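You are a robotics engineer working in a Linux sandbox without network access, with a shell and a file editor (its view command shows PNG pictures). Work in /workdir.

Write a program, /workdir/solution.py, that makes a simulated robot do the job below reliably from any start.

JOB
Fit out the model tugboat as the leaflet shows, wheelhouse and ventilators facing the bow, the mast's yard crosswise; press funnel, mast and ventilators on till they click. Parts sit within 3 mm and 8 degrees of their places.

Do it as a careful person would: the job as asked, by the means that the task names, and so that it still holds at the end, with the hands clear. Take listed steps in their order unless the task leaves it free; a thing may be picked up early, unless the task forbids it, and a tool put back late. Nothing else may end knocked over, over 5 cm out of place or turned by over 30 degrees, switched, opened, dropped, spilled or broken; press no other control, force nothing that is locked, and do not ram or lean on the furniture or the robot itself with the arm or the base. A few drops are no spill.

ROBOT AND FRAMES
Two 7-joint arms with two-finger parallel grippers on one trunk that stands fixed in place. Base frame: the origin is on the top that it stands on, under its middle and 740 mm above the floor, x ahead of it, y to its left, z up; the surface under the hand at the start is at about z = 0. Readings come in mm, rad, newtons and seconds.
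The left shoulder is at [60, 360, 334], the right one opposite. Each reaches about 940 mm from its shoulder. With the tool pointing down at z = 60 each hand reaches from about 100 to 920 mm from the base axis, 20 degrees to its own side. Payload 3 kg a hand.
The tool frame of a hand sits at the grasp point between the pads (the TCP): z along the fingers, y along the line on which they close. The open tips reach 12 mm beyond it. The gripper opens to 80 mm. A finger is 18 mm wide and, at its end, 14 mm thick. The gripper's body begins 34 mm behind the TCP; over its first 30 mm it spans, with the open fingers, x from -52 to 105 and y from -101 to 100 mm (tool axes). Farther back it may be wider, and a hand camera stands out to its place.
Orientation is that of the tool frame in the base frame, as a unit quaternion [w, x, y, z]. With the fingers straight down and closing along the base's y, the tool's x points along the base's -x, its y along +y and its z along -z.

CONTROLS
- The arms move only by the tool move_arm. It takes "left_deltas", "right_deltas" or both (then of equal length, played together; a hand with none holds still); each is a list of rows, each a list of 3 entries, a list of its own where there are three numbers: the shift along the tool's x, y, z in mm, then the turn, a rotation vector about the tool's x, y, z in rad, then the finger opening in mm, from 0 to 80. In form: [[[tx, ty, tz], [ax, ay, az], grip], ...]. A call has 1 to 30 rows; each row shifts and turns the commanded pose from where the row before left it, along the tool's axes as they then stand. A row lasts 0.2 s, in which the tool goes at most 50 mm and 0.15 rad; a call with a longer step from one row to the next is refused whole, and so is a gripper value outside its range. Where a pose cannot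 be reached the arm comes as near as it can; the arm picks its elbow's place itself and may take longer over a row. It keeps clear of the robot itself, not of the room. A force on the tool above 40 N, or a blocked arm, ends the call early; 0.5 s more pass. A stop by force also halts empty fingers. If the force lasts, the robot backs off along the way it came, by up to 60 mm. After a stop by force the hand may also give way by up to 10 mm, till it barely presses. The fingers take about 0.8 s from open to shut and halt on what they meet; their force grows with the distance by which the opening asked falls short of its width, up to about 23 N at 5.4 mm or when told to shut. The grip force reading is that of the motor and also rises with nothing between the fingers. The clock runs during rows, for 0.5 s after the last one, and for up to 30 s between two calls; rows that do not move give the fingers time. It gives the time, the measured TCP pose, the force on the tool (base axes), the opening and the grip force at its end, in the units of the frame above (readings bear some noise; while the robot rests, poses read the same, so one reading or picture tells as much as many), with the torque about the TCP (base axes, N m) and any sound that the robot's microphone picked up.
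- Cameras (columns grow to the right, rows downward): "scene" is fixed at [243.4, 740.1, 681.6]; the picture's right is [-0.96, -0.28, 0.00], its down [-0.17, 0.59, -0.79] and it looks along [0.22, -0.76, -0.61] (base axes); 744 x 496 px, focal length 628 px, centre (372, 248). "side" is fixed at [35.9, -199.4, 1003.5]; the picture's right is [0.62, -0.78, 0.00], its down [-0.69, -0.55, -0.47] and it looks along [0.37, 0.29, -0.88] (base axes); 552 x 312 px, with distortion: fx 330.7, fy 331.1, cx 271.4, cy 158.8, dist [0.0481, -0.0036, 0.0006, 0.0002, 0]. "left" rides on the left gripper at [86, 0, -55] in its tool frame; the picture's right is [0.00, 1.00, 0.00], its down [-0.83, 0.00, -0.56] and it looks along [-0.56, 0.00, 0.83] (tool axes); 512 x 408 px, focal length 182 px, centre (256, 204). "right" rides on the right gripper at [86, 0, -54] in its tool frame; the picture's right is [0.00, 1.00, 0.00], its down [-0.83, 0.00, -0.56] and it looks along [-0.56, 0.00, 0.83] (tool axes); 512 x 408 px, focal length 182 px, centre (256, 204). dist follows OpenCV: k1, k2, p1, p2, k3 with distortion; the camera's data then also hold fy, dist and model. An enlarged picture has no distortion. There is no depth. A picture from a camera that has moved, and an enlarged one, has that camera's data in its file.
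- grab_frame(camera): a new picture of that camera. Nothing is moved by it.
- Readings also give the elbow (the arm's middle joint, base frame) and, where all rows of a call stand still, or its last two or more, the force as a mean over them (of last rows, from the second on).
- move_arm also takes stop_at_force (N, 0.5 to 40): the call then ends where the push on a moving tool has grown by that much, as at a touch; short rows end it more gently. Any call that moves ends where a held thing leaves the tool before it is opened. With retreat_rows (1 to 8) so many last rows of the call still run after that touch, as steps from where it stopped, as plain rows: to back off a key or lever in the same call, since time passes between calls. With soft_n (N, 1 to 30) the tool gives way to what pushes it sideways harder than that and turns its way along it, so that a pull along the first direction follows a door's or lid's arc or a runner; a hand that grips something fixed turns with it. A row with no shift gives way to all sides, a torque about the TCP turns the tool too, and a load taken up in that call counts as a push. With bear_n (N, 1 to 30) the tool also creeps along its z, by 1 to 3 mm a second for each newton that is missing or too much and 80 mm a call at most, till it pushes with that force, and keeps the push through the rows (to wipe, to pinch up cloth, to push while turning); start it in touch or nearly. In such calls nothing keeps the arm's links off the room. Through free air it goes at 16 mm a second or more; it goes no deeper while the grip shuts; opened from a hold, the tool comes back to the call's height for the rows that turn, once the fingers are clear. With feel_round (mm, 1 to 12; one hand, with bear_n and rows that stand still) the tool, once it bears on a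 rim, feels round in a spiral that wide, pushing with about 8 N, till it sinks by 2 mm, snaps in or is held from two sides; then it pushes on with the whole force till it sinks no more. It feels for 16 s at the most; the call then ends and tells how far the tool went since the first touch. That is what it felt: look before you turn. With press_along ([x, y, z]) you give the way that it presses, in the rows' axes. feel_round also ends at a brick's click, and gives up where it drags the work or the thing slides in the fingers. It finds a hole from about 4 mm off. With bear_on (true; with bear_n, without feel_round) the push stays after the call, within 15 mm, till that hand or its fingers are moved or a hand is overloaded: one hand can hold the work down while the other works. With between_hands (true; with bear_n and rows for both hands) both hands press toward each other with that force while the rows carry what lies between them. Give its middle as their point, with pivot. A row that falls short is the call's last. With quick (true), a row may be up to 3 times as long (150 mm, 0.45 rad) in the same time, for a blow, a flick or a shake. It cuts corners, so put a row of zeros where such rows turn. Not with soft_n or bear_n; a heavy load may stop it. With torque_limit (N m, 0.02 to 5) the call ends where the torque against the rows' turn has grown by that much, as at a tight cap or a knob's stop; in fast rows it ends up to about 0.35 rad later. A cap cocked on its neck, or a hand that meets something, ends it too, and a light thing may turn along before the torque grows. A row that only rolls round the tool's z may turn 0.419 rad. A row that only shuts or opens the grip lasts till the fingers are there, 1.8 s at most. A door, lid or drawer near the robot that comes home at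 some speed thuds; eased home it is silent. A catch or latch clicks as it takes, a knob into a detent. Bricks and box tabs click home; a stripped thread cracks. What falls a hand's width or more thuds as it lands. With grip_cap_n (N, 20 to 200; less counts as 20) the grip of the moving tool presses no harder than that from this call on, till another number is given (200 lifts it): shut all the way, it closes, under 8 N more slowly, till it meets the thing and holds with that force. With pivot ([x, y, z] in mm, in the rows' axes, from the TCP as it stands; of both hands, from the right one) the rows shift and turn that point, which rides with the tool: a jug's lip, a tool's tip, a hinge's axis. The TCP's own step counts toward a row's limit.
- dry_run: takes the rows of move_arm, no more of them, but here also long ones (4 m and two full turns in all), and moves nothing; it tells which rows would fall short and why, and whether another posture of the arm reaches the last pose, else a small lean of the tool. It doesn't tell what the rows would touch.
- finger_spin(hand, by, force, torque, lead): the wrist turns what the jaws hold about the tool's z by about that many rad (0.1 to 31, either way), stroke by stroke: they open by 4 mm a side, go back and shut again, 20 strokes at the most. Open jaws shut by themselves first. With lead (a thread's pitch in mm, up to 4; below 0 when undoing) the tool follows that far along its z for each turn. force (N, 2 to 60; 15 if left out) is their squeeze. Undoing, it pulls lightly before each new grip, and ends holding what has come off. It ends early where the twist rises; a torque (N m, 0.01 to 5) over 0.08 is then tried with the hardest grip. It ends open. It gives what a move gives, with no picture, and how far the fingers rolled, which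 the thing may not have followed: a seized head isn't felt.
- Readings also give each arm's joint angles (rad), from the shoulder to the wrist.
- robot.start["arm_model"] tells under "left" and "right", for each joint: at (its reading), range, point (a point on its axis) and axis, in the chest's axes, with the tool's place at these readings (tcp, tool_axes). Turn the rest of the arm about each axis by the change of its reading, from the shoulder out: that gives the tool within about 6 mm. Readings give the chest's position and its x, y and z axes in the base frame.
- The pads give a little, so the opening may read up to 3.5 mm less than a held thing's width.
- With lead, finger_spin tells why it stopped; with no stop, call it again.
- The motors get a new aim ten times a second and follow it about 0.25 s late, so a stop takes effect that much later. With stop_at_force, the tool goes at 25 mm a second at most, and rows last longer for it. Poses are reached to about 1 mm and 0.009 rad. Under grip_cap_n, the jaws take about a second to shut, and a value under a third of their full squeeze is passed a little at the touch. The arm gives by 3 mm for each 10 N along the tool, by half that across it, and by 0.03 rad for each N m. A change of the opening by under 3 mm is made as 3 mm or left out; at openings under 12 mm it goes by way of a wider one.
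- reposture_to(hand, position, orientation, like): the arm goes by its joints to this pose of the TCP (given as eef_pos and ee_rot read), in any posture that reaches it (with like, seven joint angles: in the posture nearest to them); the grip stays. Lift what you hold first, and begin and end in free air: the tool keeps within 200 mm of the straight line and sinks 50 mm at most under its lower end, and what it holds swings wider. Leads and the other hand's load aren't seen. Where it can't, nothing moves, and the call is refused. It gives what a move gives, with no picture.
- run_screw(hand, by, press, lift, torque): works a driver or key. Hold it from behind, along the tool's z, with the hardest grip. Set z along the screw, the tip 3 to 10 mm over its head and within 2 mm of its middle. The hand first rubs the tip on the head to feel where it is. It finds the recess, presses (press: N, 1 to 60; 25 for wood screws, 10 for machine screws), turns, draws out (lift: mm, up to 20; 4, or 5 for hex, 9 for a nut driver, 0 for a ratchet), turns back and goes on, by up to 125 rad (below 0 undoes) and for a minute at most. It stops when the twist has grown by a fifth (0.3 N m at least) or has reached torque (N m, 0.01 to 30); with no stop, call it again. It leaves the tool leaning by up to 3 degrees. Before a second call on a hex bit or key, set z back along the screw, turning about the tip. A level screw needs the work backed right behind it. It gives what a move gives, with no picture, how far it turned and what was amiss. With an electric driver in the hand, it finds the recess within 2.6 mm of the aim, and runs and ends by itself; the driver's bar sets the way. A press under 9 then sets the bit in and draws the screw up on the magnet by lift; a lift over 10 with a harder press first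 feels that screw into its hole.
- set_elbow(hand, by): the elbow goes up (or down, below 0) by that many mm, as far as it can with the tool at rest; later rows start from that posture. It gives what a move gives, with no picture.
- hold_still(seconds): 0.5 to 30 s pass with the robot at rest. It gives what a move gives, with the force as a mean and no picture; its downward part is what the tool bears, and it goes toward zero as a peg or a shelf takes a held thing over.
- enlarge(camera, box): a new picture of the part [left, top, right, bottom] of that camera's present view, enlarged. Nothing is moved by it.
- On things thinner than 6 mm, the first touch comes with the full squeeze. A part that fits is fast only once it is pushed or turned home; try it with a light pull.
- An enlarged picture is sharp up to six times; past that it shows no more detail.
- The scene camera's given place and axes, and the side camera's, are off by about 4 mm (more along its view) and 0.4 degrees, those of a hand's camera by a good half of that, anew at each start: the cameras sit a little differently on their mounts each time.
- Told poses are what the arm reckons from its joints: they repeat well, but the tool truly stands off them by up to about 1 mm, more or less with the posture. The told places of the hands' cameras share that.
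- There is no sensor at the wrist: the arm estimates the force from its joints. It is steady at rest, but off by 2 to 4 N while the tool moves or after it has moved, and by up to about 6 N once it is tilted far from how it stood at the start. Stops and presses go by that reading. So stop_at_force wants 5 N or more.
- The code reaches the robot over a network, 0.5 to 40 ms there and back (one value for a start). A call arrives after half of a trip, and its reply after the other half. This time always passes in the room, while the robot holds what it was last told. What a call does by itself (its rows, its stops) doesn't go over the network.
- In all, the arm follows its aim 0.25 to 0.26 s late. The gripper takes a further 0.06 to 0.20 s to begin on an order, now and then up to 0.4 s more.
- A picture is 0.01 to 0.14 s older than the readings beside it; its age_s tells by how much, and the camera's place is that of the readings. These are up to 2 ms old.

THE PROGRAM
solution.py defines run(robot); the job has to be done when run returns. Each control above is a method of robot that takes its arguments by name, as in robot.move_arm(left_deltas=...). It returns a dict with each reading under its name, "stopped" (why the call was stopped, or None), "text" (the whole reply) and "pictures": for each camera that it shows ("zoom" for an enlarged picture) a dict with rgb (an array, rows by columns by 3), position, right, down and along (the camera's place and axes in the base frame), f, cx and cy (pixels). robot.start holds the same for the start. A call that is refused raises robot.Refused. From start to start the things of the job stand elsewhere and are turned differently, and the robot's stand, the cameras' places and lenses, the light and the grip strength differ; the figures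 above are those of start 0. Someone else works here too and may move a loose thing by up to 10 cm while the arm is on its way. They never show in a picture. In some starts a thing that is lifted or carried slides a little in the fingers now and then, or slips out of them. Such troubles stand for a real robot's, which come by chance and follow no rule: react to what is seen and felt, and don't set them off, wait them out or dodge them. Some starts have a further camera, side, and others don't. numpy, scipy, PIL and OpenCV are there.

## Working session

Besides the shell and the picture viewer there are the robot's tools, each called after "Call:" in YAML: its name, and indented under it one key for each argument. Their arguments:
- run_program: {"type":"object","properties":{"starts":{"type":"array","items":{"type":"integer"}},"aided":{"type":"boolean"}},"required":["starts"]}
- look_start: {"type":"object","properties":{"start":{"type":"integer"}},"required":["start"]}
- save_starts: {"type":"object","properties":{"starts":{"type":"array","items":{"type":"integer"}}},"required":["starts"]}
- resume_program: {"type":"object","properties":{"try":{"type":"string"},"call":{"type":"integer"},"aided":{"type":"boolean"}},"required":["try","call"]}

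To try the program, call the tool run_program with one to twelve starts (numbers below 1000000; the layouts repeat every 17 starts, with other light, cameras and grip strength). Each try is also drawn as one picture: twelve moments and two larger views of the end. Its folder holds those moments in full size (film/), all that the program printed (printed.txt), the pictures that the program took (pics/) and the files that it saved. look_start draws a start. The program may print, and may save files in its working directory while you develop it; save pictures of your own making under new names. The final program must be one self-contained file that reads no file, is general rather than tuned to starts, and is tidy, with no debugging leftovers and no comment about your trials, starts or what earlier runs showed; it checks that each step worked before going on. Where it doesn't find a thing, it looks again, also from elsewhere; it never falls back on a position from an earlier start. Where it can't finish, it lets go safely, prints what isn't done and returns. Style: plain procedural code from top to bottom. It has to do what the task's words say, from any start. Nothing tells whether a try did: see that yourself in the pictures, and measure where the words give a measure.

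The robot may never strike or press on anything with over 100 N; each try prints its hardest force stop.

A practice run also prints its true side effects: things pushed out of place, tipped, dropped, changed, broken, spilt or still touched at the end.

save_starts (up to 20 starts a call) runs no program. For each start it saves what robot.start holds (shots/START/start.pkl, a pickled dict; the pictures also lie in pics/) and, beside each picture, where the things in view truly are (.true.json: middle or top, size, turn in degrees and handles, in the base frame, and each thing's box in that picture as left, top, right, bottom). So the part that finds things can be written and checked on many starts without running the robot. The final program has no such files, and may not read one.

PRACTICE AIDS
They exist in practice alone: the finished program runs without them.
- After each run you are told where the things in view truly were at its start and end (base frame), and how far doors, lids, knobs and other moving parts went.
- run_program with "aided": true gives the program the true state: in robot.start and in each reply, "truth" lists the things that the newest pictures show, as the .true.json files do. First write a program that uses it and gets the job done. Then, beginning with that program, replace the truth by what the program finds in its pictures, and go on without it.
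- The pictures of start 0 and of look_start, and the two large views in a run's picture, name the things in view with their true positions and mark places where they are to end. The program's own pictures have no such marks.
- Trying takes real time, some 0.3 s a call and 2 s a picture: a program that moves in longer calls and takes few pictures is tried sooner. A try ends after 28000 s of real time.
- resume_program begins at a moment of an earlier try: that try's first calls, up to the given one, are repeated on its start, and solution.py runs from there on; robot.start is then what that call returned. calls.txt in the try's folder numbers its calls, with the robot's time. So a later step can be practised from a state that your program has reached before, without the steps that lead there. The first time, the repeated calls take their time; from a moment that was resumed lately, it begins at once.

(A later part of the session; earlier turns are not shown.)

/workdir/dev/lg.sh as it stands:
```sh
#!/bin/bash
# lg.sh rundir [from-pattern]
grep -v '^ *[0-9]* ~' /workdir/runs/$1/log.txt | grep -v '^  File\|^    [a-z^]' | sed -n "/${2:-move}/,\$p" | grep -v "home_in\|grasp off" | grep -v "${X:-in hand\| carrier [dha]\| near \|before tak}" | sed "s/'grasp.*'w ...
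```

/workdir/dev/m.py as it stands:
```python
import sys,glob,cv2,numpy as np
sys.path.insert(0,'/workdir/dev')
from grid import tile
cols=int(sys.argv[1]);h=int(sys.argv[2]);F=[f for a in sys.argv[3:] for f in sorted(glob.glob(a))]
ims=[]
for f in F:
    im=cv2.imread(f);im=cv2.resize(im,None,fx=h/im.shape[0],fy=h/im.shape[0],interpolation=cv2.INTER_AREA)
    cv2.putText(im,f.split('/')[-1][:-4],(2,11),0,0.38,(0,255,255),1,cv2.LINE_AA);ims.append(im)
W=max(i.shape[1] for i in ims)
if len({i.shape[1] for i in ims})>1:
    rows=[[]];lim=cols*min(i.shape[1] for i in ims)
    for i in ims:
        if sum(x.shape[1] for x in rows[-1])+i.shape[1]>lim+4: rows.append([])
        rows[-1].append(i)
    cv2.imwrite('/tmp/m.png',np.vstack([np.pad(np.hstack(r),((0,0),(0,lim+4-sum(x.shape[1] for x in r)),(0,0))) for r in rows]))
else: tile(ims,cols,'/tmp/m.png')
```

View /tmp/m.png

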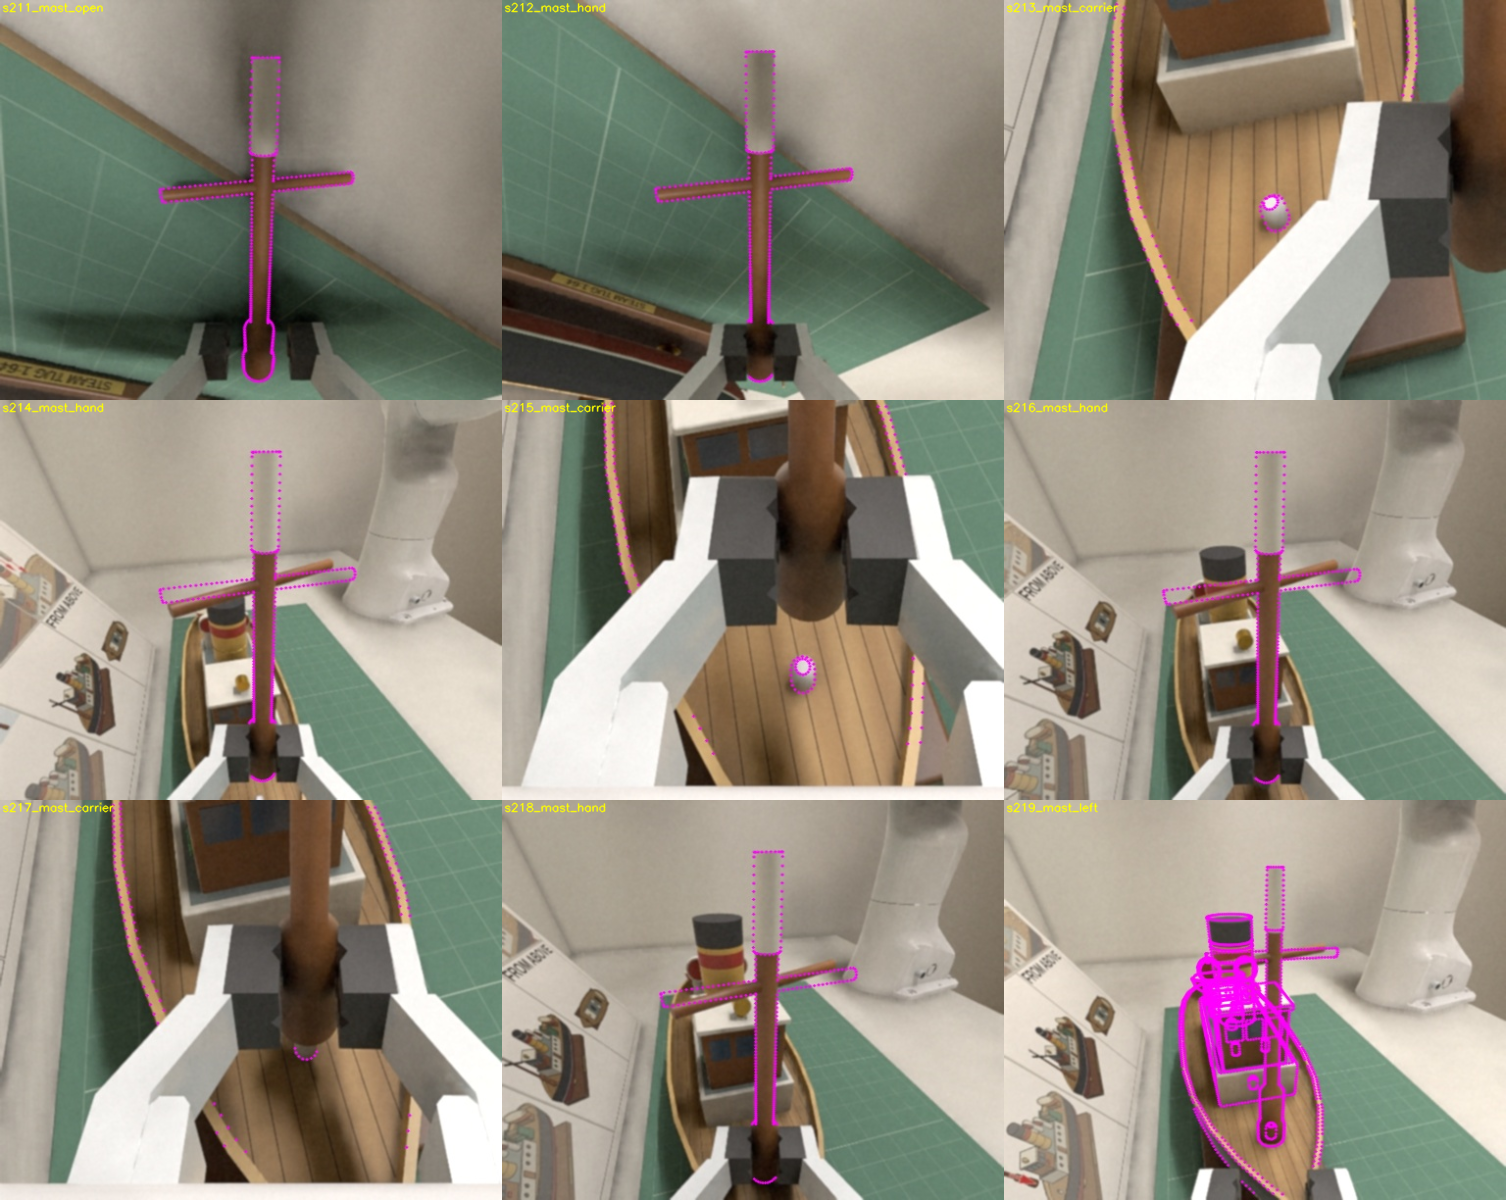

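```bash
cd /workdir/dev; X=zzz W=170 ./lg.sh 021_start6 "move wheelhouse" | head -120
```

```text
 278 move wheelhouse {cost: 1.17, w: 34, o: 48, : left, final: True}
 294 before taking 0.63 0.63 [-0.3 0.9 -0.0|0.0 0.0 0.3]
 297 near wheelhouse 0.81 [-1.0 -1.1 -0.4|-1.4 1.3 -0.3]
 308 in hand wheelhouse 0.35 [-0.9 1.5 0.0|-2.8 -2.3 -3.0] 0.39 [-3.7 -1.8 11.6|112.7 115.3 28.6] [-4.7 -2.7 18.7|116.3 121.4 22.2]
 320 carrier deckhouse 0.85 [0.2 -0.6 0.1|0.0 -0.4 0.2]
 323 in hand wheelhouse 0.41 [0.1 -0.0 -0.6|-0.3 -0.6 -0.0] 0.37 [-10.2 -4.3 19.0|114.9 119.3 30.0] [-4.6 -2.7 19.3|116.8 121.9 22.1]
 324 carrier deckhouse 0.81 [0.1 0.4 0.1|0.1 -0.1 0.0]
 330 in hand wheelhouse 0.41 [0.0 0.0 -0.0|-0.0 0.1 0.0] 0.38 [-9.4 -3.9 18.1|114.8 118.5 29.5] [-4.7 -2.8 19.3|116.8 121.8 22.2]
 331 carrier deckhouse 0.80 [0.0 0.1 0.0|0.1 -0.0 0.0]
 334 ! mov l t238.7 [412.8 44.0 143.0|4.1 -162.7 -5.4] F [0.3 0.5 0.1] g 33.40  the force on the tool passed its limit at 42 N (the readings are from after  
 340 ! mov l t241.8 [411.2 43.1 138.4|4.1 -162.4 -5.1] F [ 1.4  1.  -1.6] g 33.40 {stop_at_force: 8} the force on the tool passed its limit at 40 N (the readings are from
 340 down [ 0.04 -1.91 16.13]
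 352 ! mov l t248.2 [415.6 43.1 131.2|3.1 -162.9 -4.3] F [1.3 0.9 1.6] g 33.40 {bear_n: 10, feel_round: 3} it sank and bears again, or is held from two sides; the command
 352 in hand wheelhouse 0.38 [0.7 0.3 -1.0|1.1 3.2 1.2] 0.41 [-8.3 -3.2 21.3|115.4 117.7 28.9] [-6.5 -2.6 20.1|115.3 118.4 23.7]
 352 pressed False [ 4.44 -1.91  8.93] [-1.9 -6.2 7.7|-3.8 -0.6 0.0]
 359 carrier deckhouse 0.87 [0.4 -0.7 0.1|-0.2 0.0 0.2]
 362 in hand wheelhouse 0.44 [-0.1 0.4 -1.0|0.1 1.9 -2.1] 0.46 [-9.6 -3.7 18.1|110.6 115.7 32.7] [-7.0 -3.1 20.9|112.0 119.5 25.7]
 363 carrier deckhouse 0.84 [-0.1 0.3 -0.0|0.1 0.0 0.0]
 367 in hand wheelhouse 0.50 [0.3 -0.0 -0.2|-0.2 -0.1 -0.2] 0.53 [-9.9 -4.0 18.5|110.4 116.3 33.0] [-7.2 -3.2 21.1|112.0 119.9 25.9]
 367 carrier deckhouse 0.82 [0.0 0.1 -0.1|0.0 -0.0 0.0]
 373 ! mov l t260.6 [412.3 45.1 138.9|6.8 -157.8 -3.9] F [1.2 0.7 0.7] g 33.40 {stop_at_force: 8} touch
 373 down [ 1.17 -0.77 14.18]
 398 ! mov l t273.2 [417.0 43.8 132.8|5.2 -159.1 -2.9] F [ 1.4  0.  -2.2] g 33.40 {bear_n: 10, feel_round: 3} it sank and bears again, or is held from two sides; the comm
 399 in hand wheelhouse 0.48 [0.0 0.0 -0.1|-0.0 0.0 -0.1] 0.50 [-8.1 -3.3 21.3|113.1 118.5 28.4] [-7.2 -3.2 21.1|112.0 119.9 25.9]
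 399 pressed False [ 5.87 -2.07  8.08] [-2.5 -6.5 8.0|-1.7 0.9 -0.8]
 404 carrier deckhouse 0.61 [-2.0 1.1 3.6|0.2 -0.8 1.1]
 408 in hand wheelhouse 0.44 [0.6 -0.1 -0.7|-1.2 0.2 -0.2] 0.46 [-9.3 -3.5 22.7|112.6 117.8 29.6] [-7.8 -3.6 21.7|112.3 120.2 27.5]
 408 carrier deckhouse 0.85 [2.2 0.2 0.9|-0.2 -2.8 0.4]
 414 in hand wheelhouse 0.46 [-0.6 0.1 0.7|1.1 -0.2 0.2] 0.52 [-9.6 -3.9 18.2|110.4 116.1 32.9] [-7.2 -3.3 21.1|112.0 120.0 25.9]
 414 carrier deckhouse 0.85 [0.2 0.1 0.0|0.0 -0.5 0.1]
 420 ! mov l t286.4 [410.9 41.9 146.2|9.5 -157.9 -8.5] F [1.7 0.5 1.1] g 33.40 {stop_at_force: 8} touch
 420 down [ 2.26 -0.64 13.79]
 452 in hand wheelhouse 0.47 [-0.3 -0.0 0.4|0.3 0.6 0.3] 0.47 [-7.2 -3.2 20.8|111.8 119.3 26.3] [-7.1 -3.1 20.7|111.7 119.2 26.0]
 452 pressed False [ 4.06 -0.34 12.89] [0.4 -4.5 13.3|-1.4 0.1 1.0]
 455 SETBACK wheelhouse it does not go on
 468 in hand wheelhouse 0.45 [0.1 0.1 0.4|0.1 0.7 -0.2] 0.48 [-10.3 -4.4 18.9|110.3 116.6 34.2] [-7.4 -3.2 20.2|111.0 119.0 26.6]
 473 ! mov l t316.5 [310.8 -73.2 39.7|173.4 -4.8 36.5] F [ 1.4 -1.5  1.5] g 33.40 {stop_at_force: 6} touch
 494 inspect wheelhouse 0.61 [314.9 -72.5 10.5|4.7 -0.0 -98.2]
 495 move wheelhouse {cost: 2.98, w: 34, o: 48, : left, final: True}
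 511 before taking 0.23 0.05 [2.7 -6.5 0.5|-0.2 0.2 4.5]
 511 SETBACK wheelhouse it is no longer there
 518 inspect wheelhouse 0.13 [308.2 -70.7 18.0|-3.2 23.8 -92.3]
 549 leaflet 0.88 [177.8 15.8 0.0|0.0 0.0 -1.5]
 617 inspect wheelhouse 0.66 [281.8 -149.3 9.2|0.6 0.6 -96.5]
 619 move wheelhouse {cost: 0.82, w: 34, o: 48, : left, final: True}
 627 before taking 0.77 0.59 [-0.4 0.5 -0.0|-0.0 -0.0 0.1]
 629 near wheelhouse 0.79 [0.3 -0.1 0.1|0.1 -0.6 0.5]
 641 in hand wheelhouse 0.74 [0.2 -0.1 0.3|0.0 -0.1 0.4] 0.74 [-0.2 0.1 21.1|127.8 126.8 -0.1] [-0.2 0.1 21.1|-127.8 -126.8 0.0]
 657 carrier deckhouse 0.80 [-0.7 2.6 2.3|0.3 0.3 1.9]
 660 in hand wheelhouse 0.75 [-0.1 0.0 -0.0|-0.5 -0.4 0.4] 0.75 [0.1 -0.1 21.1|-127.8 -125.9 0.1] [0.1 -0.1 21.1|-127.8 -125.9 0.0]
 661 carrier deckhouse 0.80 [0.1 -0.4 -0.3|-0.0 -0.0 0.0]
 666 in hand wheelhouse 0.75 [-0.5 -0.0 0.3|0.3 -0.1 0.2] 0.75 [0.7 0.0 20.9|-128.2 -125.7 0.5] [0.6 0.0 20.9|-128.1 -125.7 0.4]
 667 carrier deckhouse 0.81 [-0.1 0.1 -0.0|0.0 -0.0 0.0]
 675 ! mov l t467.1 [405.0 40.1 130.4|-3.8 179.6 7.0] F [ 1.6  1.3 -0.3] g 33.40 {stop_at_force: 8} touch
 675 down [-0.09  0.12 -0.13]
 676 in hand wheelhouse 0.75 [0.1 0.0 0.0|-0.0 0.1 -0.2] 0.75 [0.5 -0.0 20.9|-127.9 -126.0 0.3] [0.5 -0.0 20.9|-127.9 -126.0 0.3]
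 676 pressed False [-0.09  0.12 -0.13] [0.1 -0.0 -0.1|-0.2 -0.2 -0.2]
 681 carrier after 0.80 [0.1 -0.1 0.1|-0.1 0.0 -0.0]
 681 after wheelhouse 0.70 0.64 1.19 0.84
 693 inspect funnel 0.79 [342.1 192.0 22.9|104.2 37.5 -105.2]
 695 move funnel {cost: 2.50, w: 28, o: 36, : right, final: True}
 719 before taking 0.88 0.70 [0.0 -0.3 1.2|0.1 0.0 -0.0]
 723 near funnel 0.88 [0.3 -0.0 0.2|0.0 -0.0 -0.5]
 734 in hand funnel 0.86 [-0.6 0.1 0.3|0.0 0.5 0.0] 0.86 [-43.7 -0.1 27.0|147.8 9.5 95.1] [-43.8 -0.1 27.0|147.7 9.6 95.1]
 749 carrier deckhouse 0.80 [0.3 -0.2 0.4|-0.1 0.0 -0.5]
 752 in hand funnel 0.84 [-0.1 0.2 -0.5|0.3 0.5 -0.6] 0.84 [-43.9 -0.6 27.2|147.1 11.1 95.6] [-43.9 -0.6 27.2|147.3 10.6 95.7]
 753 carrier deckhouse 0.84 [0.1 0.0 -0.0|-0.0 -0.0 0.0]
 756 in hand funnel 0.84 [-0.0 -0.0 -0.0|-0.1 -0.0 0.1] 0.84 [-43.9 -0.5 27.2|147.6 9.8 95.8] [-43.9 -0.6 27.2|147.4 10.4 95.7]
 757 carrier deckhouse 0.86 [0.1 -0.0 -0.0|0.0 -0.0 0.0]
 766 ! mov r t532.4 [403.7 -6.8 159.6|123.7 -58.2 76.6] F [-1.6  0.7  2.2] g 26.20 {stop_at_force: 8} touch
 766 down [0.36 0.36 1.61]
 781 ! mov r t541.2 [403.9 -6.5 158.4|123.3 -58.4 77.1] F [-2.   0.1 17.1] g 26.20 {bear_n: 19}  heard: snap
 782 in hand funnel 0.85 [-0.0 -0.0 0.0|0.0 0.1 -0.1] 0.85 [-43.9 -0.6 27.1|147.2 10.7 95.8] [-43.9 -0.6 27.1|147.3 10.5 95.8]
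 782 pressed True [0.56 0.66 0.41] [-0.1 1.1 0.4|0.3 -0.2 -0.1]
 788 carrier after 0.73 [0.3 -0.4 -0.3|0.2 0.2 0.1]
 788 after funnel 0.86 0.68 0.80 0.62
 799 inspect vent 1 0.69 [535.9 285.4 6.5|-62.3 -64.9 35.3]
 819 move vent 1 {cost: 3.20, w: 13, o: 27, : right, final: False}
 843 before taking 0.75 0.77 [-0.3 -0.1 2.2|-0.0 0.1 -0.0]
 846 near vent 1 0.78 [-0.2 0.5 -0.4|0.7 0.2 0.7]
 859 in hand vent 1 0.63 [0.0 0.5 0.1|0.0 -1.7 0.0] 0.87 [-9.4 0.4 13.4|59.2 98.2 36.7] [-8.8 -0.5 13.5|64.7 99.4 41.9]
 878 in hand vent 1 0.90 [-1.0 -0.3 0.1|-1.4 2.3 -1.0] 0.90 [-8.8 0.2 12.9|58.3 96.6 39.5] [-8.9 0.3 13.0|58.2 96.6 39.5]
 884 ! mov r t609.3 [414.7 -118.3 90.6|-79.3 -80.0 -58.2] F [-0.5  1.1  3.7] g 11.80 {stop_at_force: 6} touch
 909 inspect vent 1 0.66 [415.5 -109.7 73.6|-0.1 -0.1 -11.2]
 923 move vent 1 {cost: 0.66, w: 13, o: 27, : left, final: True}
 935 before taking 0.73 0.64 [0.1 0.3 0.0|-0.0 0.0 -1.7]
 938 near vent 1 0.81 [0.5 -0.7 1.8|0.1 0.1 0.2]
 941 ! mov l t651.9 [416.4 -110.4 95.9|157.7 -86.8 -0.2] F [-0.3  0.7 -1. ] g 27.40 {stop_at_force: 8} touch
 942 SETBACK vent 1 the fingers met something
 952 inspect vent 1 0.63 [416.4 -110.5 73.8|-0.0 -0.2 -11.8]
 959 move vent 1 {cost: 1.53, w: 13, o: 27, : left, final: True}
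 972 before taking 0.93 0.68 [-1.0 0.4 0.0|0.0 -0.0 0.2]
 976 near vent 1 0.91 [-0.1 0.1 0.8|0.4 0.3 -0.1]
 993 in hand vent 1 0.68 [0.3 0.9 0.6|4.6 0.0 -3.1] 0.76 [-5.8 1.1 13.6|122.7 97.1 24.7] [-4.1 0.1 15.1|125.1 103.1 21.5]
1008 carrier deckhouse 0.84 [-0.4 0.9 -0.0|-0.3 -0.1 0.3]
1012 in hand vent 1 0.82 [-1.1 0.3 -0.3|-1.1 -5.0 -0.2] 0.82 [-3.2 0.5 14.1|126.0 100.2 20.8] [-3.4 0.5 14.3|126.0 100.2 20.7]
1013 carrier deckhouse 0.82 [0.0 -0.2 -0.1|-0.1 -0.1 0.0]
1019 in hand vent 1 0.85 [-0.1 0.0 0.1|-0.1 0.0 0.1] 0.84 [-3.3 0.5 14.1|126.1 100.1 20.8] [-3.3 0.5 14.1|126.1 100.1 20.8]
1020 carrier deckhouse 0.84 [-0.0 0.0 -0.0|0.1 -0.0 0.0]
1027 ! mov l t704.2 [427.5 -49.4 119.0|-11.9 -156.7 -1.3] F [ 1.3 -0.1  0.1] g 13.30 {stop_at_force: 8} touch
1027 down [ 0.09 -0.16  1.38]
1051 in hand vent 1 0.83 [-0.0 -0.1 0.3|-0.2 -0.0 0.4] 0.83 [-3.2 0.5 13.7|126.6 99.6 20.9] [-3.3 0.5 13.8|126.6 99.6 20.9]
1051 pressed False [ 2.69 -0.36  0.18] [-0.4 -3.0 0.5|-0.8 -0.4 1.0]
1058 ! mov l t719.2 [431.5 -49.8 117.9|-11.7 -157.2 -2.2] F [2.5 0.2 1.7] g 19.00 {stop_at_force: 15} touch
1059 carrier after 0.62 [-0.8 0.4 0.7|-0.1 0.0 0.0]
1059 after vent 1 0.65 0.77 2.99 0.62
1067 carrier after 0.91 [0.1 -1.3 -0.8|-0.2 -0.0 -1.0]
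1067 after vent 1 0.78 0.60 0.60 1.46
1072 before taking 0.86 0.78 [-0.1 -0.2 0.0|0.0 0.0 0.0]
1079 ! mov l t738.1 [425.7 -52.8 154.6|0.2 179.8 0.4] F [ 1.8 -0.7  0. ] g 0.00 {stop_at_force: 5} touch
1082 ! mov l t741.0 [426.3 -53.1 152.3|0.2 179.5 0.2] F [ 0.9  0.2 13.7] g 0.00 {bear_n: 14}  heard: snap
1102 inspect vent 2 0.79 [263.1 287.5 6.2|6.8 73.9 -51.5]
1103 move vent 2 {cost: 3.40, w: 13, o: 18, : right, final: True}
1112 before taking 0.71 0.72 [0.3 0.4 1.4|0.1 0.1 -0.0]
1114 near vent 2 0.76 [0.4 0.1 -0.1|0.1 -0.7 -0.4]
1124 in hand vent 2 0.91 [0.3 0.1 -0.1|0.4 1.1 -0.5] 0.91 [-11.9 -0.1 13.2|140.0 14.0 102.0] [-11.7 -0.1 13.1|140.0 14.0 101.9]
1140 carrier deckhouse 0.84 [1.0 -0.5 1.1|0.2 -0.0 -0.3]
1144 in hand vent 2 0.94 [-0.1 0.0 0.0|0.1 0.1 0.1] 0.94 [-11.6 -0.1 13.1|139.9 14.0 101.8] [-11.7 -0.1 13.1|139.9 14.0 101.9]
1145 carrier deckhouse 0.85 [0.3 -0.1 -0.4|0.0 -0.1 0.0]
1150 in hand vent 2 0.91 [0.0 0.0 -0.0|0.1 0.0 0.0] 0.91 [-11.7 -0.1 13.1|139.7 14.1 101.9] [-11.7 -0.1 13.1|139.8 14.1 101.9]
```

```bash
cd /workdir/dev; X=zzz W=170 ./lg.sh 021_start6 "move wheelhouse" | sed -n 121,215p; python m.py 4 300 $(ls ../runs/021_start6/s*wheelhouse*.jpg | head -12)
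```

```text
1151 carrier deckhouse 0.87 [0.0 0.1 -0.1|0.0 -0.0 -0.0]
1156 ! mov r t801.8 [398.0 -59.2 120.0|-67.5 -86.9 -53.9] F [-1.8  1.2  3. ] g 11.80 {stop_at_force: 8} touch
1156 down [ 0.49 -0.06  1.8 ]
1184 in hand vent 2 0.93 [-0.0 0.1 0.0|0.2 0.1 -0.0] 0.93 [-11.7 -0.1 13.1|139.5 14.3 101.8] [-11.7 -0.1 13.1|139.5 14.3 101.9]
1184 pressed False [ 0.99  0.74 -0.  ] [0.3 -1.0 -0.2|0.1 1.3 -0.3]
1191 ! mov r t820.1 [398.1 -59.5 118.5|-68.6 -87.8 -53.1] F [-1.   1.4  2.4] g 17.50 {stop_at_force: 15} touch
1192 carrier after 0.94 [-0.0 -0.1 -0.2|0.1 -0.0 0.7]
1192 after vent 2 0.73 0.73 1.11 4.26
1227 before taking 0.36 0.07 [2.2 3.7 -0.4|-0.1 -0.1 -1.7]
1227 SETBACK vent 2 it is no longer there
1238 carrier after 0.91 [-0.5 0.4 -0.3|0.1 0.1 0.1]
1238 after vent 2 0.23 0.47 3.46 12.68
1241 inspect vent 2 0.42 [393.1 -51.8 137.6|-60.4 46.6 -80.6]
1305 leaflet 0.82 [177.7 15.7 0.0|0.0 0.0 -1.5]
1369 inspect vent 2 0.45 [378.3 61.7 121.1|77.7 -3.8 6.3]
1382 inspect vent 2 0.43 [380.2 59.0 108.1|19.0 102.0 -130.6]
1397 inspect vent 2 0.25 [206.2 -154.8 16.3|-71.0 69.1 66.4]
1415 inspect vent 2 0.37 [536.1 -183.7 1.6|-10.2 14.2 -76.2]
1464 leaflet 0.91 [177.4 16.3 0.0|0.0 0.0 -1.7]
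1529 inspect vent 2 0.45 [531.7 214.1 5.6|11.8 62.8 17.3]
1546 inspect vent 2 0.47 [519.7 50.6 6.4|79.5 -20.4 14.7]
1563 inspect vent 2 0.44 [376.5 57.6 108.2|30.5 94.6 -132.9]
1577 inspect vent 2 0.47 [523.0 166.5 6.1|66.1 -25.5 15.3]
1580 move vent 2 None
1589 SETBACK vent 2 no arm gets there
1600 inspect vent 2 0.50 [520.4 84.0 6.2|71.0 -20.6 13.0]
1603 move vent 2 None
1615 SETBACK vent 2 no arm gets there
1643 mount left [ 86.36  -1.05 -56.17] 0.48
1644 board [355.79  -9.28   0.  ] 0.01 hull 312.16 [409.22  -9.16  76.  ] -0.02 0.57
1646 ! mov r t1053.4 [305.4 -411.3 528.9|0.5 -179.7 -0.5] F [0.3 1.3 0.2] g 80.20   heard: thud
1658 mount right [ 86.04  -0.9  -53.39] 0.52
1659 board [353.8   -7.09   0.  ] 0.01 hull 312.86 [407.52  -7.64  76.  ] -0.01 0.60
1687 leaflet 0.88 [177.5 15.6 0.0|0.0 0.0 -1.6]
1701 inspect lifeboat 0.72 [210.1 -172.4 7.9|-5.7 -80.2 -6.1]
1711 inspect winch 0.60 [242.3 -221.5 9.1|0.4 0.1 -46.1]
1723 inspect mast 0.66 [419.5 -245.1 17.1|28.1 89.3 -7.3]
1737 inspect vent 2 0.78 [291.4 -209.4 15.5|-17.3 -94.3 -64.0]
1747 move vent 2 {cost: 1.98, w: 13, o: 18, : left, final: False}
1760 before taking 0.80 0.76 [0.1 -0.2 -0.0|-0.1 -0.1 -0.0]
1764 near vent 2 0.84 [0.5 0.4 0.2|0.0 0.0 -0.2]
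1778 in hand vent 2 0.73 [-0.1 -0.8 1.7|-6.7 -0.3 -1.1] 0.84 [-9.7 -0.5 7.0|-13.9 84.4 -13.9] [-10.1 -0.2 7.4|-18.6 84.6 -18.9]
1791 in hand vent 2 0.86 [-0.1 -0.3 0.3|0.1 0.8 1.0] 0.86 [-9.7 -0.0 6.5|-13.1 83.7 -14.9] [-9.7 -0.0 6.5|-13.1 83.7 -14.8]
1797 ! mov l t1152.9 [261.0 -11.3 30.3|-21.2 -170.5 -42.3] F [ 1.  -1.9 -0.4] g 11.80 {stop_at_force: 6} touch
1813 inspect vent 2 0.85 [276.1 4.6 15.5|-58.0 -69.2 41.1]
1832 move vent 2 {cost: 4.87, w: 13, o: 27, : right, final: False}
1871 before taking 0.84 0.68 [1.1 0.5 1.3|-0.0 0.0 -0.0]
1875 near vent 2 0.86 [-0.2 0.4 -0.2|0.5 0.3 0.8]
1886 in hand vent 2 0.64 [1.0 0.0 -0.2|-3.3 -5.1 2.2] 0.78 [-7.1 -0.4 11.8|71.1 97.7 41.7] [-10.5 -0.3 12.7|67.6 95.8 44.0]
1895 ! rep r t1221.8 [264.4 2.5 153.8|-41.6 -152.0 -0.2] F [-0.5  0.5 -0.1] g 0.00  stopped (right hand): the held thing left the tool; the commanded pose is now the meas
1895 SETBACK vent 2 it has left the fingers
1931 leaflet 0.88 [177.4 15.9 0.0|0.0 0.0 -1.6]
1947 inspect vent 2 0.78 [244.4 -14.4 15.4|46.0 -113.4 127.4]
1958 move vent 2 {cost: 2.46, w: 13, o: 27, : left, final: False}
1980 before taking 0.85 0.58 [-0.9 -0.4 1.2|0.0 -0.1 0.0]
1983 near vent 2 0.87 [-0.0 0.2 -0.0|0.1 0.1 0.9]
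1997 in hand vent 2 0.85 [-0.3 -0.8 0.5|-6.4 1.1 6.7] 0.86 [-9.2 0.6 12.2|72.6 90.8 44.5] [-9.3 0.5 12.4|72.1 91.3 44.5]
2012 in hand vent 2 0.90 [-0.1 -0.1 0.0|-0.6 -0.2 0.4] 0.91 [-9.1 0.5 12.4|73.0 91.1 44.7] [-9.2 0.5 12.4|72.9 91.0 44.7]
2020 ! mov l t1304.5 [403.8 -116.8 94.3|-120.5 -47.4 -79.4] F [-0.2 -0.6  1.4] g 12.20 {stop_at_force: 6} touch
2035 inspect vent 2 0.76 [409.3 -111.8 76.6|0.1 -0.0 -51.4]
2043 move vent 2 {cost: 1.33, w: 13, o: 27, : right, final: True}
2068 before taking 0.81 0.62 [1.4 -1.3 0.0|0.0 -0.0 -0.2]
2072 near vent 2 0.81 [-0.2 0.1 -1.1|-0.7 -0.5 -0.3]
2085 in hand vent 2 0.77 [0.7 0.2 -0.5|-0.1 1.6 -0.5] 0.76 [-1.4 -0.2 14.5|-166.0 67.9 -2.3] [-1.3 -0.2 14.4|-165.9 67.8 -2.6]
2104 carrier deckhouse 0.42 [-2.6 -3.4 1.8|-0.6 0.1 2.7]
2104 SETBACK vent 2 the boat is not where it was seen
2119 in hand vent 2 0.78 [0.1 0.0 -0.1|0.0 -0.2 -0.1] 0.78 [-1.3 -0.2 14.5|-166.1 67.8 -2.3] [-1.3 -0.2 14.4|-166.0 67.8 -2.4]
2130 ! mov r t1370.6 [409.0 -113.9 90.0|118.7 -132.8 2.7] F [-0.6  1.   0.7] g 12.20 {stop_at_force: 6} touch
2147 inspect vent 2 0.69 [408.8 -113.5 76.6|-0.0 0.2 -49.6]
2154 move vent 2 {cost: 3.30, w: 13, o: 27, : right, final: True}
2166 before taking 0.79 0.60 [1.2 -0.1 0.0|0.0 0.0 -0.6]
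2169 near vent 2 0.80 [0.0 0.1 -1.0|-0.7 -0.9 -0.3]
2181 in hand vent 2 0.80 [0.8 0.1 0.3|-0.1 0.9 -1.0] 0.80 [-1.7 -0.2 14.5|-166.6 67.0 -1.5] [-1.6 -0.2 14.5|-166.4 67.2 -1.6]
2199 carrier deckhouse 0.39 [-0.6 2.1 1.4|0.4 0.0 2.6]
2199 SETBACK vent 2 the boat is not where it was seen
2214 in hand vent 2 0.80 [0.1 0.0 -0.0|0.0 -0.2 -0.2] 0.80 [-1.6 -0.2 14.6|-166.6 67.0 -1.3] [-1.6 -0.2 14.5|-166.6 67.0 -1.3]
2224 ! mov r t1426.8 [409.9 -116.1 90.0|121.5 -130.8 2.0] F [0.2 1.4 0.5] g 12.20 {stop_at_force: 6} touch
2253 mount left [ 85.96  -1.09 -55.92] 0.48
2254 board [356.11  -9.61   0.  ] 0.01 hull 314.49 [407.95 -11.4   76.  ] -0.04 0.54
2272 mount right [ 86.03  -0.9  -53.38] 0.53
2274 board [353.75  -6.98   0.  ] 0.00 hull 314.15 [403.98 -10.03  76.  ] -0.05 0.58
2321 leaflet 0.89 [177.4 15.7 0.0|0.0 0.0 -1.5]
2335 inspect lifeboat 0.71 [210.0 -172.9 7.9|-5.8 -80.2 -6.1]
2344 inspect winch 0.61 [241.9 -222.0 9.1|0.4 0.1 -46.0]
2355 inspect mast 0.67 [419.6 -245.4 17.1|28.1 89.5 -7.5]
2381 inspect vent 2 0.75 [410.4 -114.8 76.0|0.1 0.2 -47.5]
2389 move vent 2 {cost: 5.35, w: 13, o: 27, : right, final: True}
2408 before taking 0.81 0.61 [0.8 -0.5 0.0|0.0 0.0 -0.3]
2410 near vent 2 0.81 [0.2 -0.1 -0.6|-0.8 -0.9 -0.6]
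2424 in hand vent 2 0.79 [0.6 0.2 0.0|0.3 1.8 -0.4] 0.79 [-0.2 -0.1 14.3|-166.1 68.1 -2.8] [-0.2 -0.1 14.3|-166.0 68.2 -3.0]
2443 carrier deckhouse 0.40 [-2.4 -1.3 0.6|0.3 -0.1 0.9]
2443 SETBACK vent 2 the boat is not where it was seen
2454 in hand vent 2 0.80 [0.1 0.0 -0.1|-0.0 -0.2 -0.1] 0.80 [-0.2 -0.1 14.3|-166.2 68.0 -2.7] [-0.2 -0.1 14.3|-166.1 68.1 -2.7]
2460 ! mov r t1580.9 [410.7 -115.1 89.8|122.3 -129.2 3.2] F [1.  2.6 0.5] g 12.20 {stop_at_force: 6} touch
2473 inspect vent 2 0.75 [411.5 -115.5 76.2|2.5 -1.2 -47.1]
```

View /tmp/m.png

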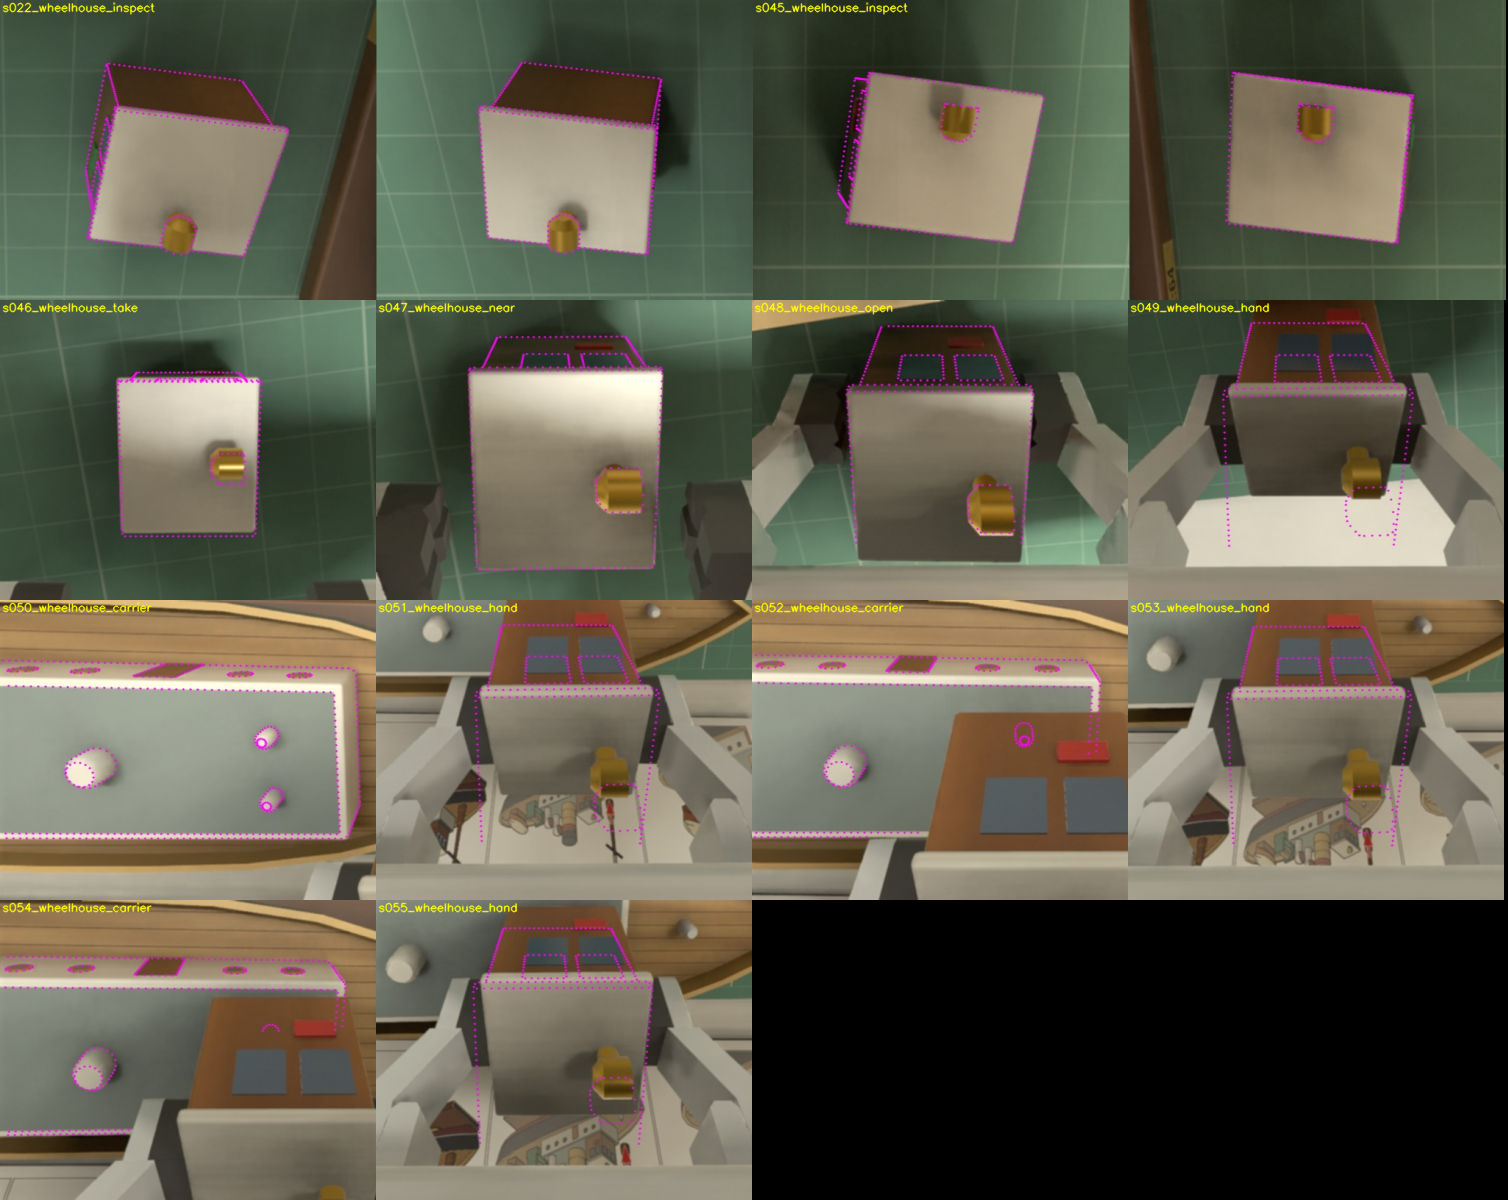

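```bash
cd /workdir/runs/021_start6; awk '$1>=1020 && $1<=1062' log.txt | grep "mov\|rep" | cut -c1-170; echo; awk '$1>=1150 && $1<=1228' log.txt | grep "mov\|rep" | cut -c1-170; cd /workdir/dev; python m.py 4 300 $(ls ../runs/021_start6/s*vent*.jpg | awk -F'/s' '{n=substr($NF,1,3)+0; if (n>=104 && n<=135) print}' | tail -16)
```

```text
1022 ~ mov l t701.4 [427.5 -49.3 129.6|-12.5 -156.1 -1.4] F [ 0.5  0.7 -1.3] g 13.30   
1027 ! mov l t704.2 [427.5 -49.4 119.0|-11.9 -156.7 -1.3] F [ 1.3 -0.1  0.1] g 13.30 {'stop_at_force': 8} row 10 (left hand): the force on the tool changed by as much as 
1033 ~ mov l t707.1 [428.8 -49.5 118.2|-11.7 -157.0 -1.8] F [ 1.1  2.7 12.9] g 13.30 {'bear_n': 14}  
1039 ~ mov l t710.0 [429.0 -49.6 118.1|-11.6 -157.0 -1.8] F [ 1.1  3.7 17.4] g 13.30 {'bear_n': 19}  
1044 ~ mov l t712.9 [429.4 -49.6 118.3|-11.4 -157.0 -1.9] F [-0.7  6.5 24.4] g 12.90 {'bear_n': 24}  
1051 ~ mov l t715.9 [430.1 -49.6 117.8|-11.2 -157.1 -2.1] F [-1.7  7.8 29.3] g 12.90 {'bear_n': 30}  
1056 ~ mov l t718.2 [429.4 -49.9 118.8|-11.2 -157.0 -2.1] F [ 0.6 -1.1  0.1] g 19.00   
1058 ! mov l t719.2 [431.5 -49.8 117.9|-11.7 -157.2 -2.2] F [2.5 0.2 1.7] g 19.00 {'stop_at_force': 15} row 2 (left hand): the force on the tool changed by as much as was

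1150 ~ mov r t798.2 [396.7 -59.0 136.9|-67.6 -87.1 -54.6] F [-0.9 -0.1  1.2] g 11.80   
1153 ~ mov r t799.4 [397.7 -58.9 130.1|-67.4 -86.8 -54.1] F [-0.8 -0.2  1.5] g 11.80   
1156 ! mov r t801.8 [398.0 -59.2 120.0|-67.5 -86.9 -53.9] F [-1.8  1.2  3. ] g 11.80 {'stop_at_force': 8} row 9 (right hand): the force on the tool changed by as much as 
1161 ~ mov r t804.7 [398.3 -58.5 118.6|-68.0 -87.5 -53.5] F [-4.5  2.2 13.8] g 11.80 {'bear_n': 14}  
1166 ~ mov r t807.6 [398.4 -58.6 118.6|-68.2 -87.5 -53.5] F [-4.1  2.4 13.8] g 11.80 {'bear_n': 14}  
1172 ~ mov r t810.5 [398.4 -58.5 118.4|-68.2 -87.5 -53.4] F [-5.4  2.  20.2] g 11.80 {'bear_n': 19}  
1177 ~ mov r t813.5 [398.4 -58.5 118.3|-68.2 -87.6 -53.5] F [-6.7  1.2 24.3] g 11.80 {'bear_n': 24}  
1183 ~ mov r t816.4 [398.5 -58.4 118.2|-68.4 -87.6 -53.4] F [-7.9  0.7 30.4] g 11.80 {'bear_n': 30}  
1189 ~ mov r t819.2 [398.5 -58.7 118.6|-68.4 -87.6 -53.4] F [-1.9 -0.6  2.2] g 17.50   
1191 ! mov r t820.1 [398.1 -59.5 118.5|-68.6 -87.8 -53.1] F [-1.   1.4  2.4] g 17.50 {'stop_at_force': 15} row 2 (right hand): the force on the tool changed by as much as
1194 ~ mov l t821.5 [304.2 410.5 530.0|0.0 179.7 0.2] F [ 2.4 -0.6 -0.9] g 0.00   
1198 ~ mov r t822.8 [398.1 -59.1 118.8|-68.4 -87.6 -53.4] F [-0.5  1.   1.9] g 11.80   
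1203 ~ mov r t824.9 [397.8 -59.2 224.0|-68.4 -87.6 -53.4] F [-1.1  0.2  0.3] g 11.80   
1206 ~ rep r t826.3 [381.0 -152.5 301.0|-41.5 -123.3 -59.6] F [0.  1.6 1.1] g 11.80   
1208 ~ rep r t827.7 [353.9 -272.9 339.7|-16.7 -159.2 -44.4] F [-0.4  2.5 -0.1] g 11.80   
1211 ~ rep r t829.2 [304.8 -410.3 379.6|-0.2 -179.9 -0.0] F [1.  1.7 0.2] g 11.80   
1212 ~ mov r t829.9 [304.9 -409.8 379.6|0.2 180.0 0.2] F [0.8 1.7 0. ] g 11.80 {'stop_at_force': 15}  
1215 ~ mov r t831.3 [304.9 -409.6 530.4|-0.5 179.9 0.2] F [ 0.6  1.2 -1.1] g 11.80   
1217 ~ mov l t832.7 [304.1 410.4 380.3|0.0 179.7 0.2] F [ 1.  -1.1 -1.5] g 0.00   
1220 ~ rep l t834.2 [402.2 304.1 368.8|61.2 169.2 0.7] F [ 1.6  1.4 -0.6] g 0.00   
1222 ~ rep l t835.6 [447.0 136.6 317.1|116.1 137.5 0.7] F [ 3.1  2.6 -1.5] g 0.00   
1225 ~ rep l t837.0 [396.5 -52.4 224.2|-155.7 -89.6 0.2] F [ 0.1  0.7 -0.8] g 0.00   
1226 ~ mov l t837.8 [397.8 -51.7 224.2|155.6 89.6 0.0] F [-0.5  0.  -1. ] g 0.00 {'stop_at_force': 15}  
```

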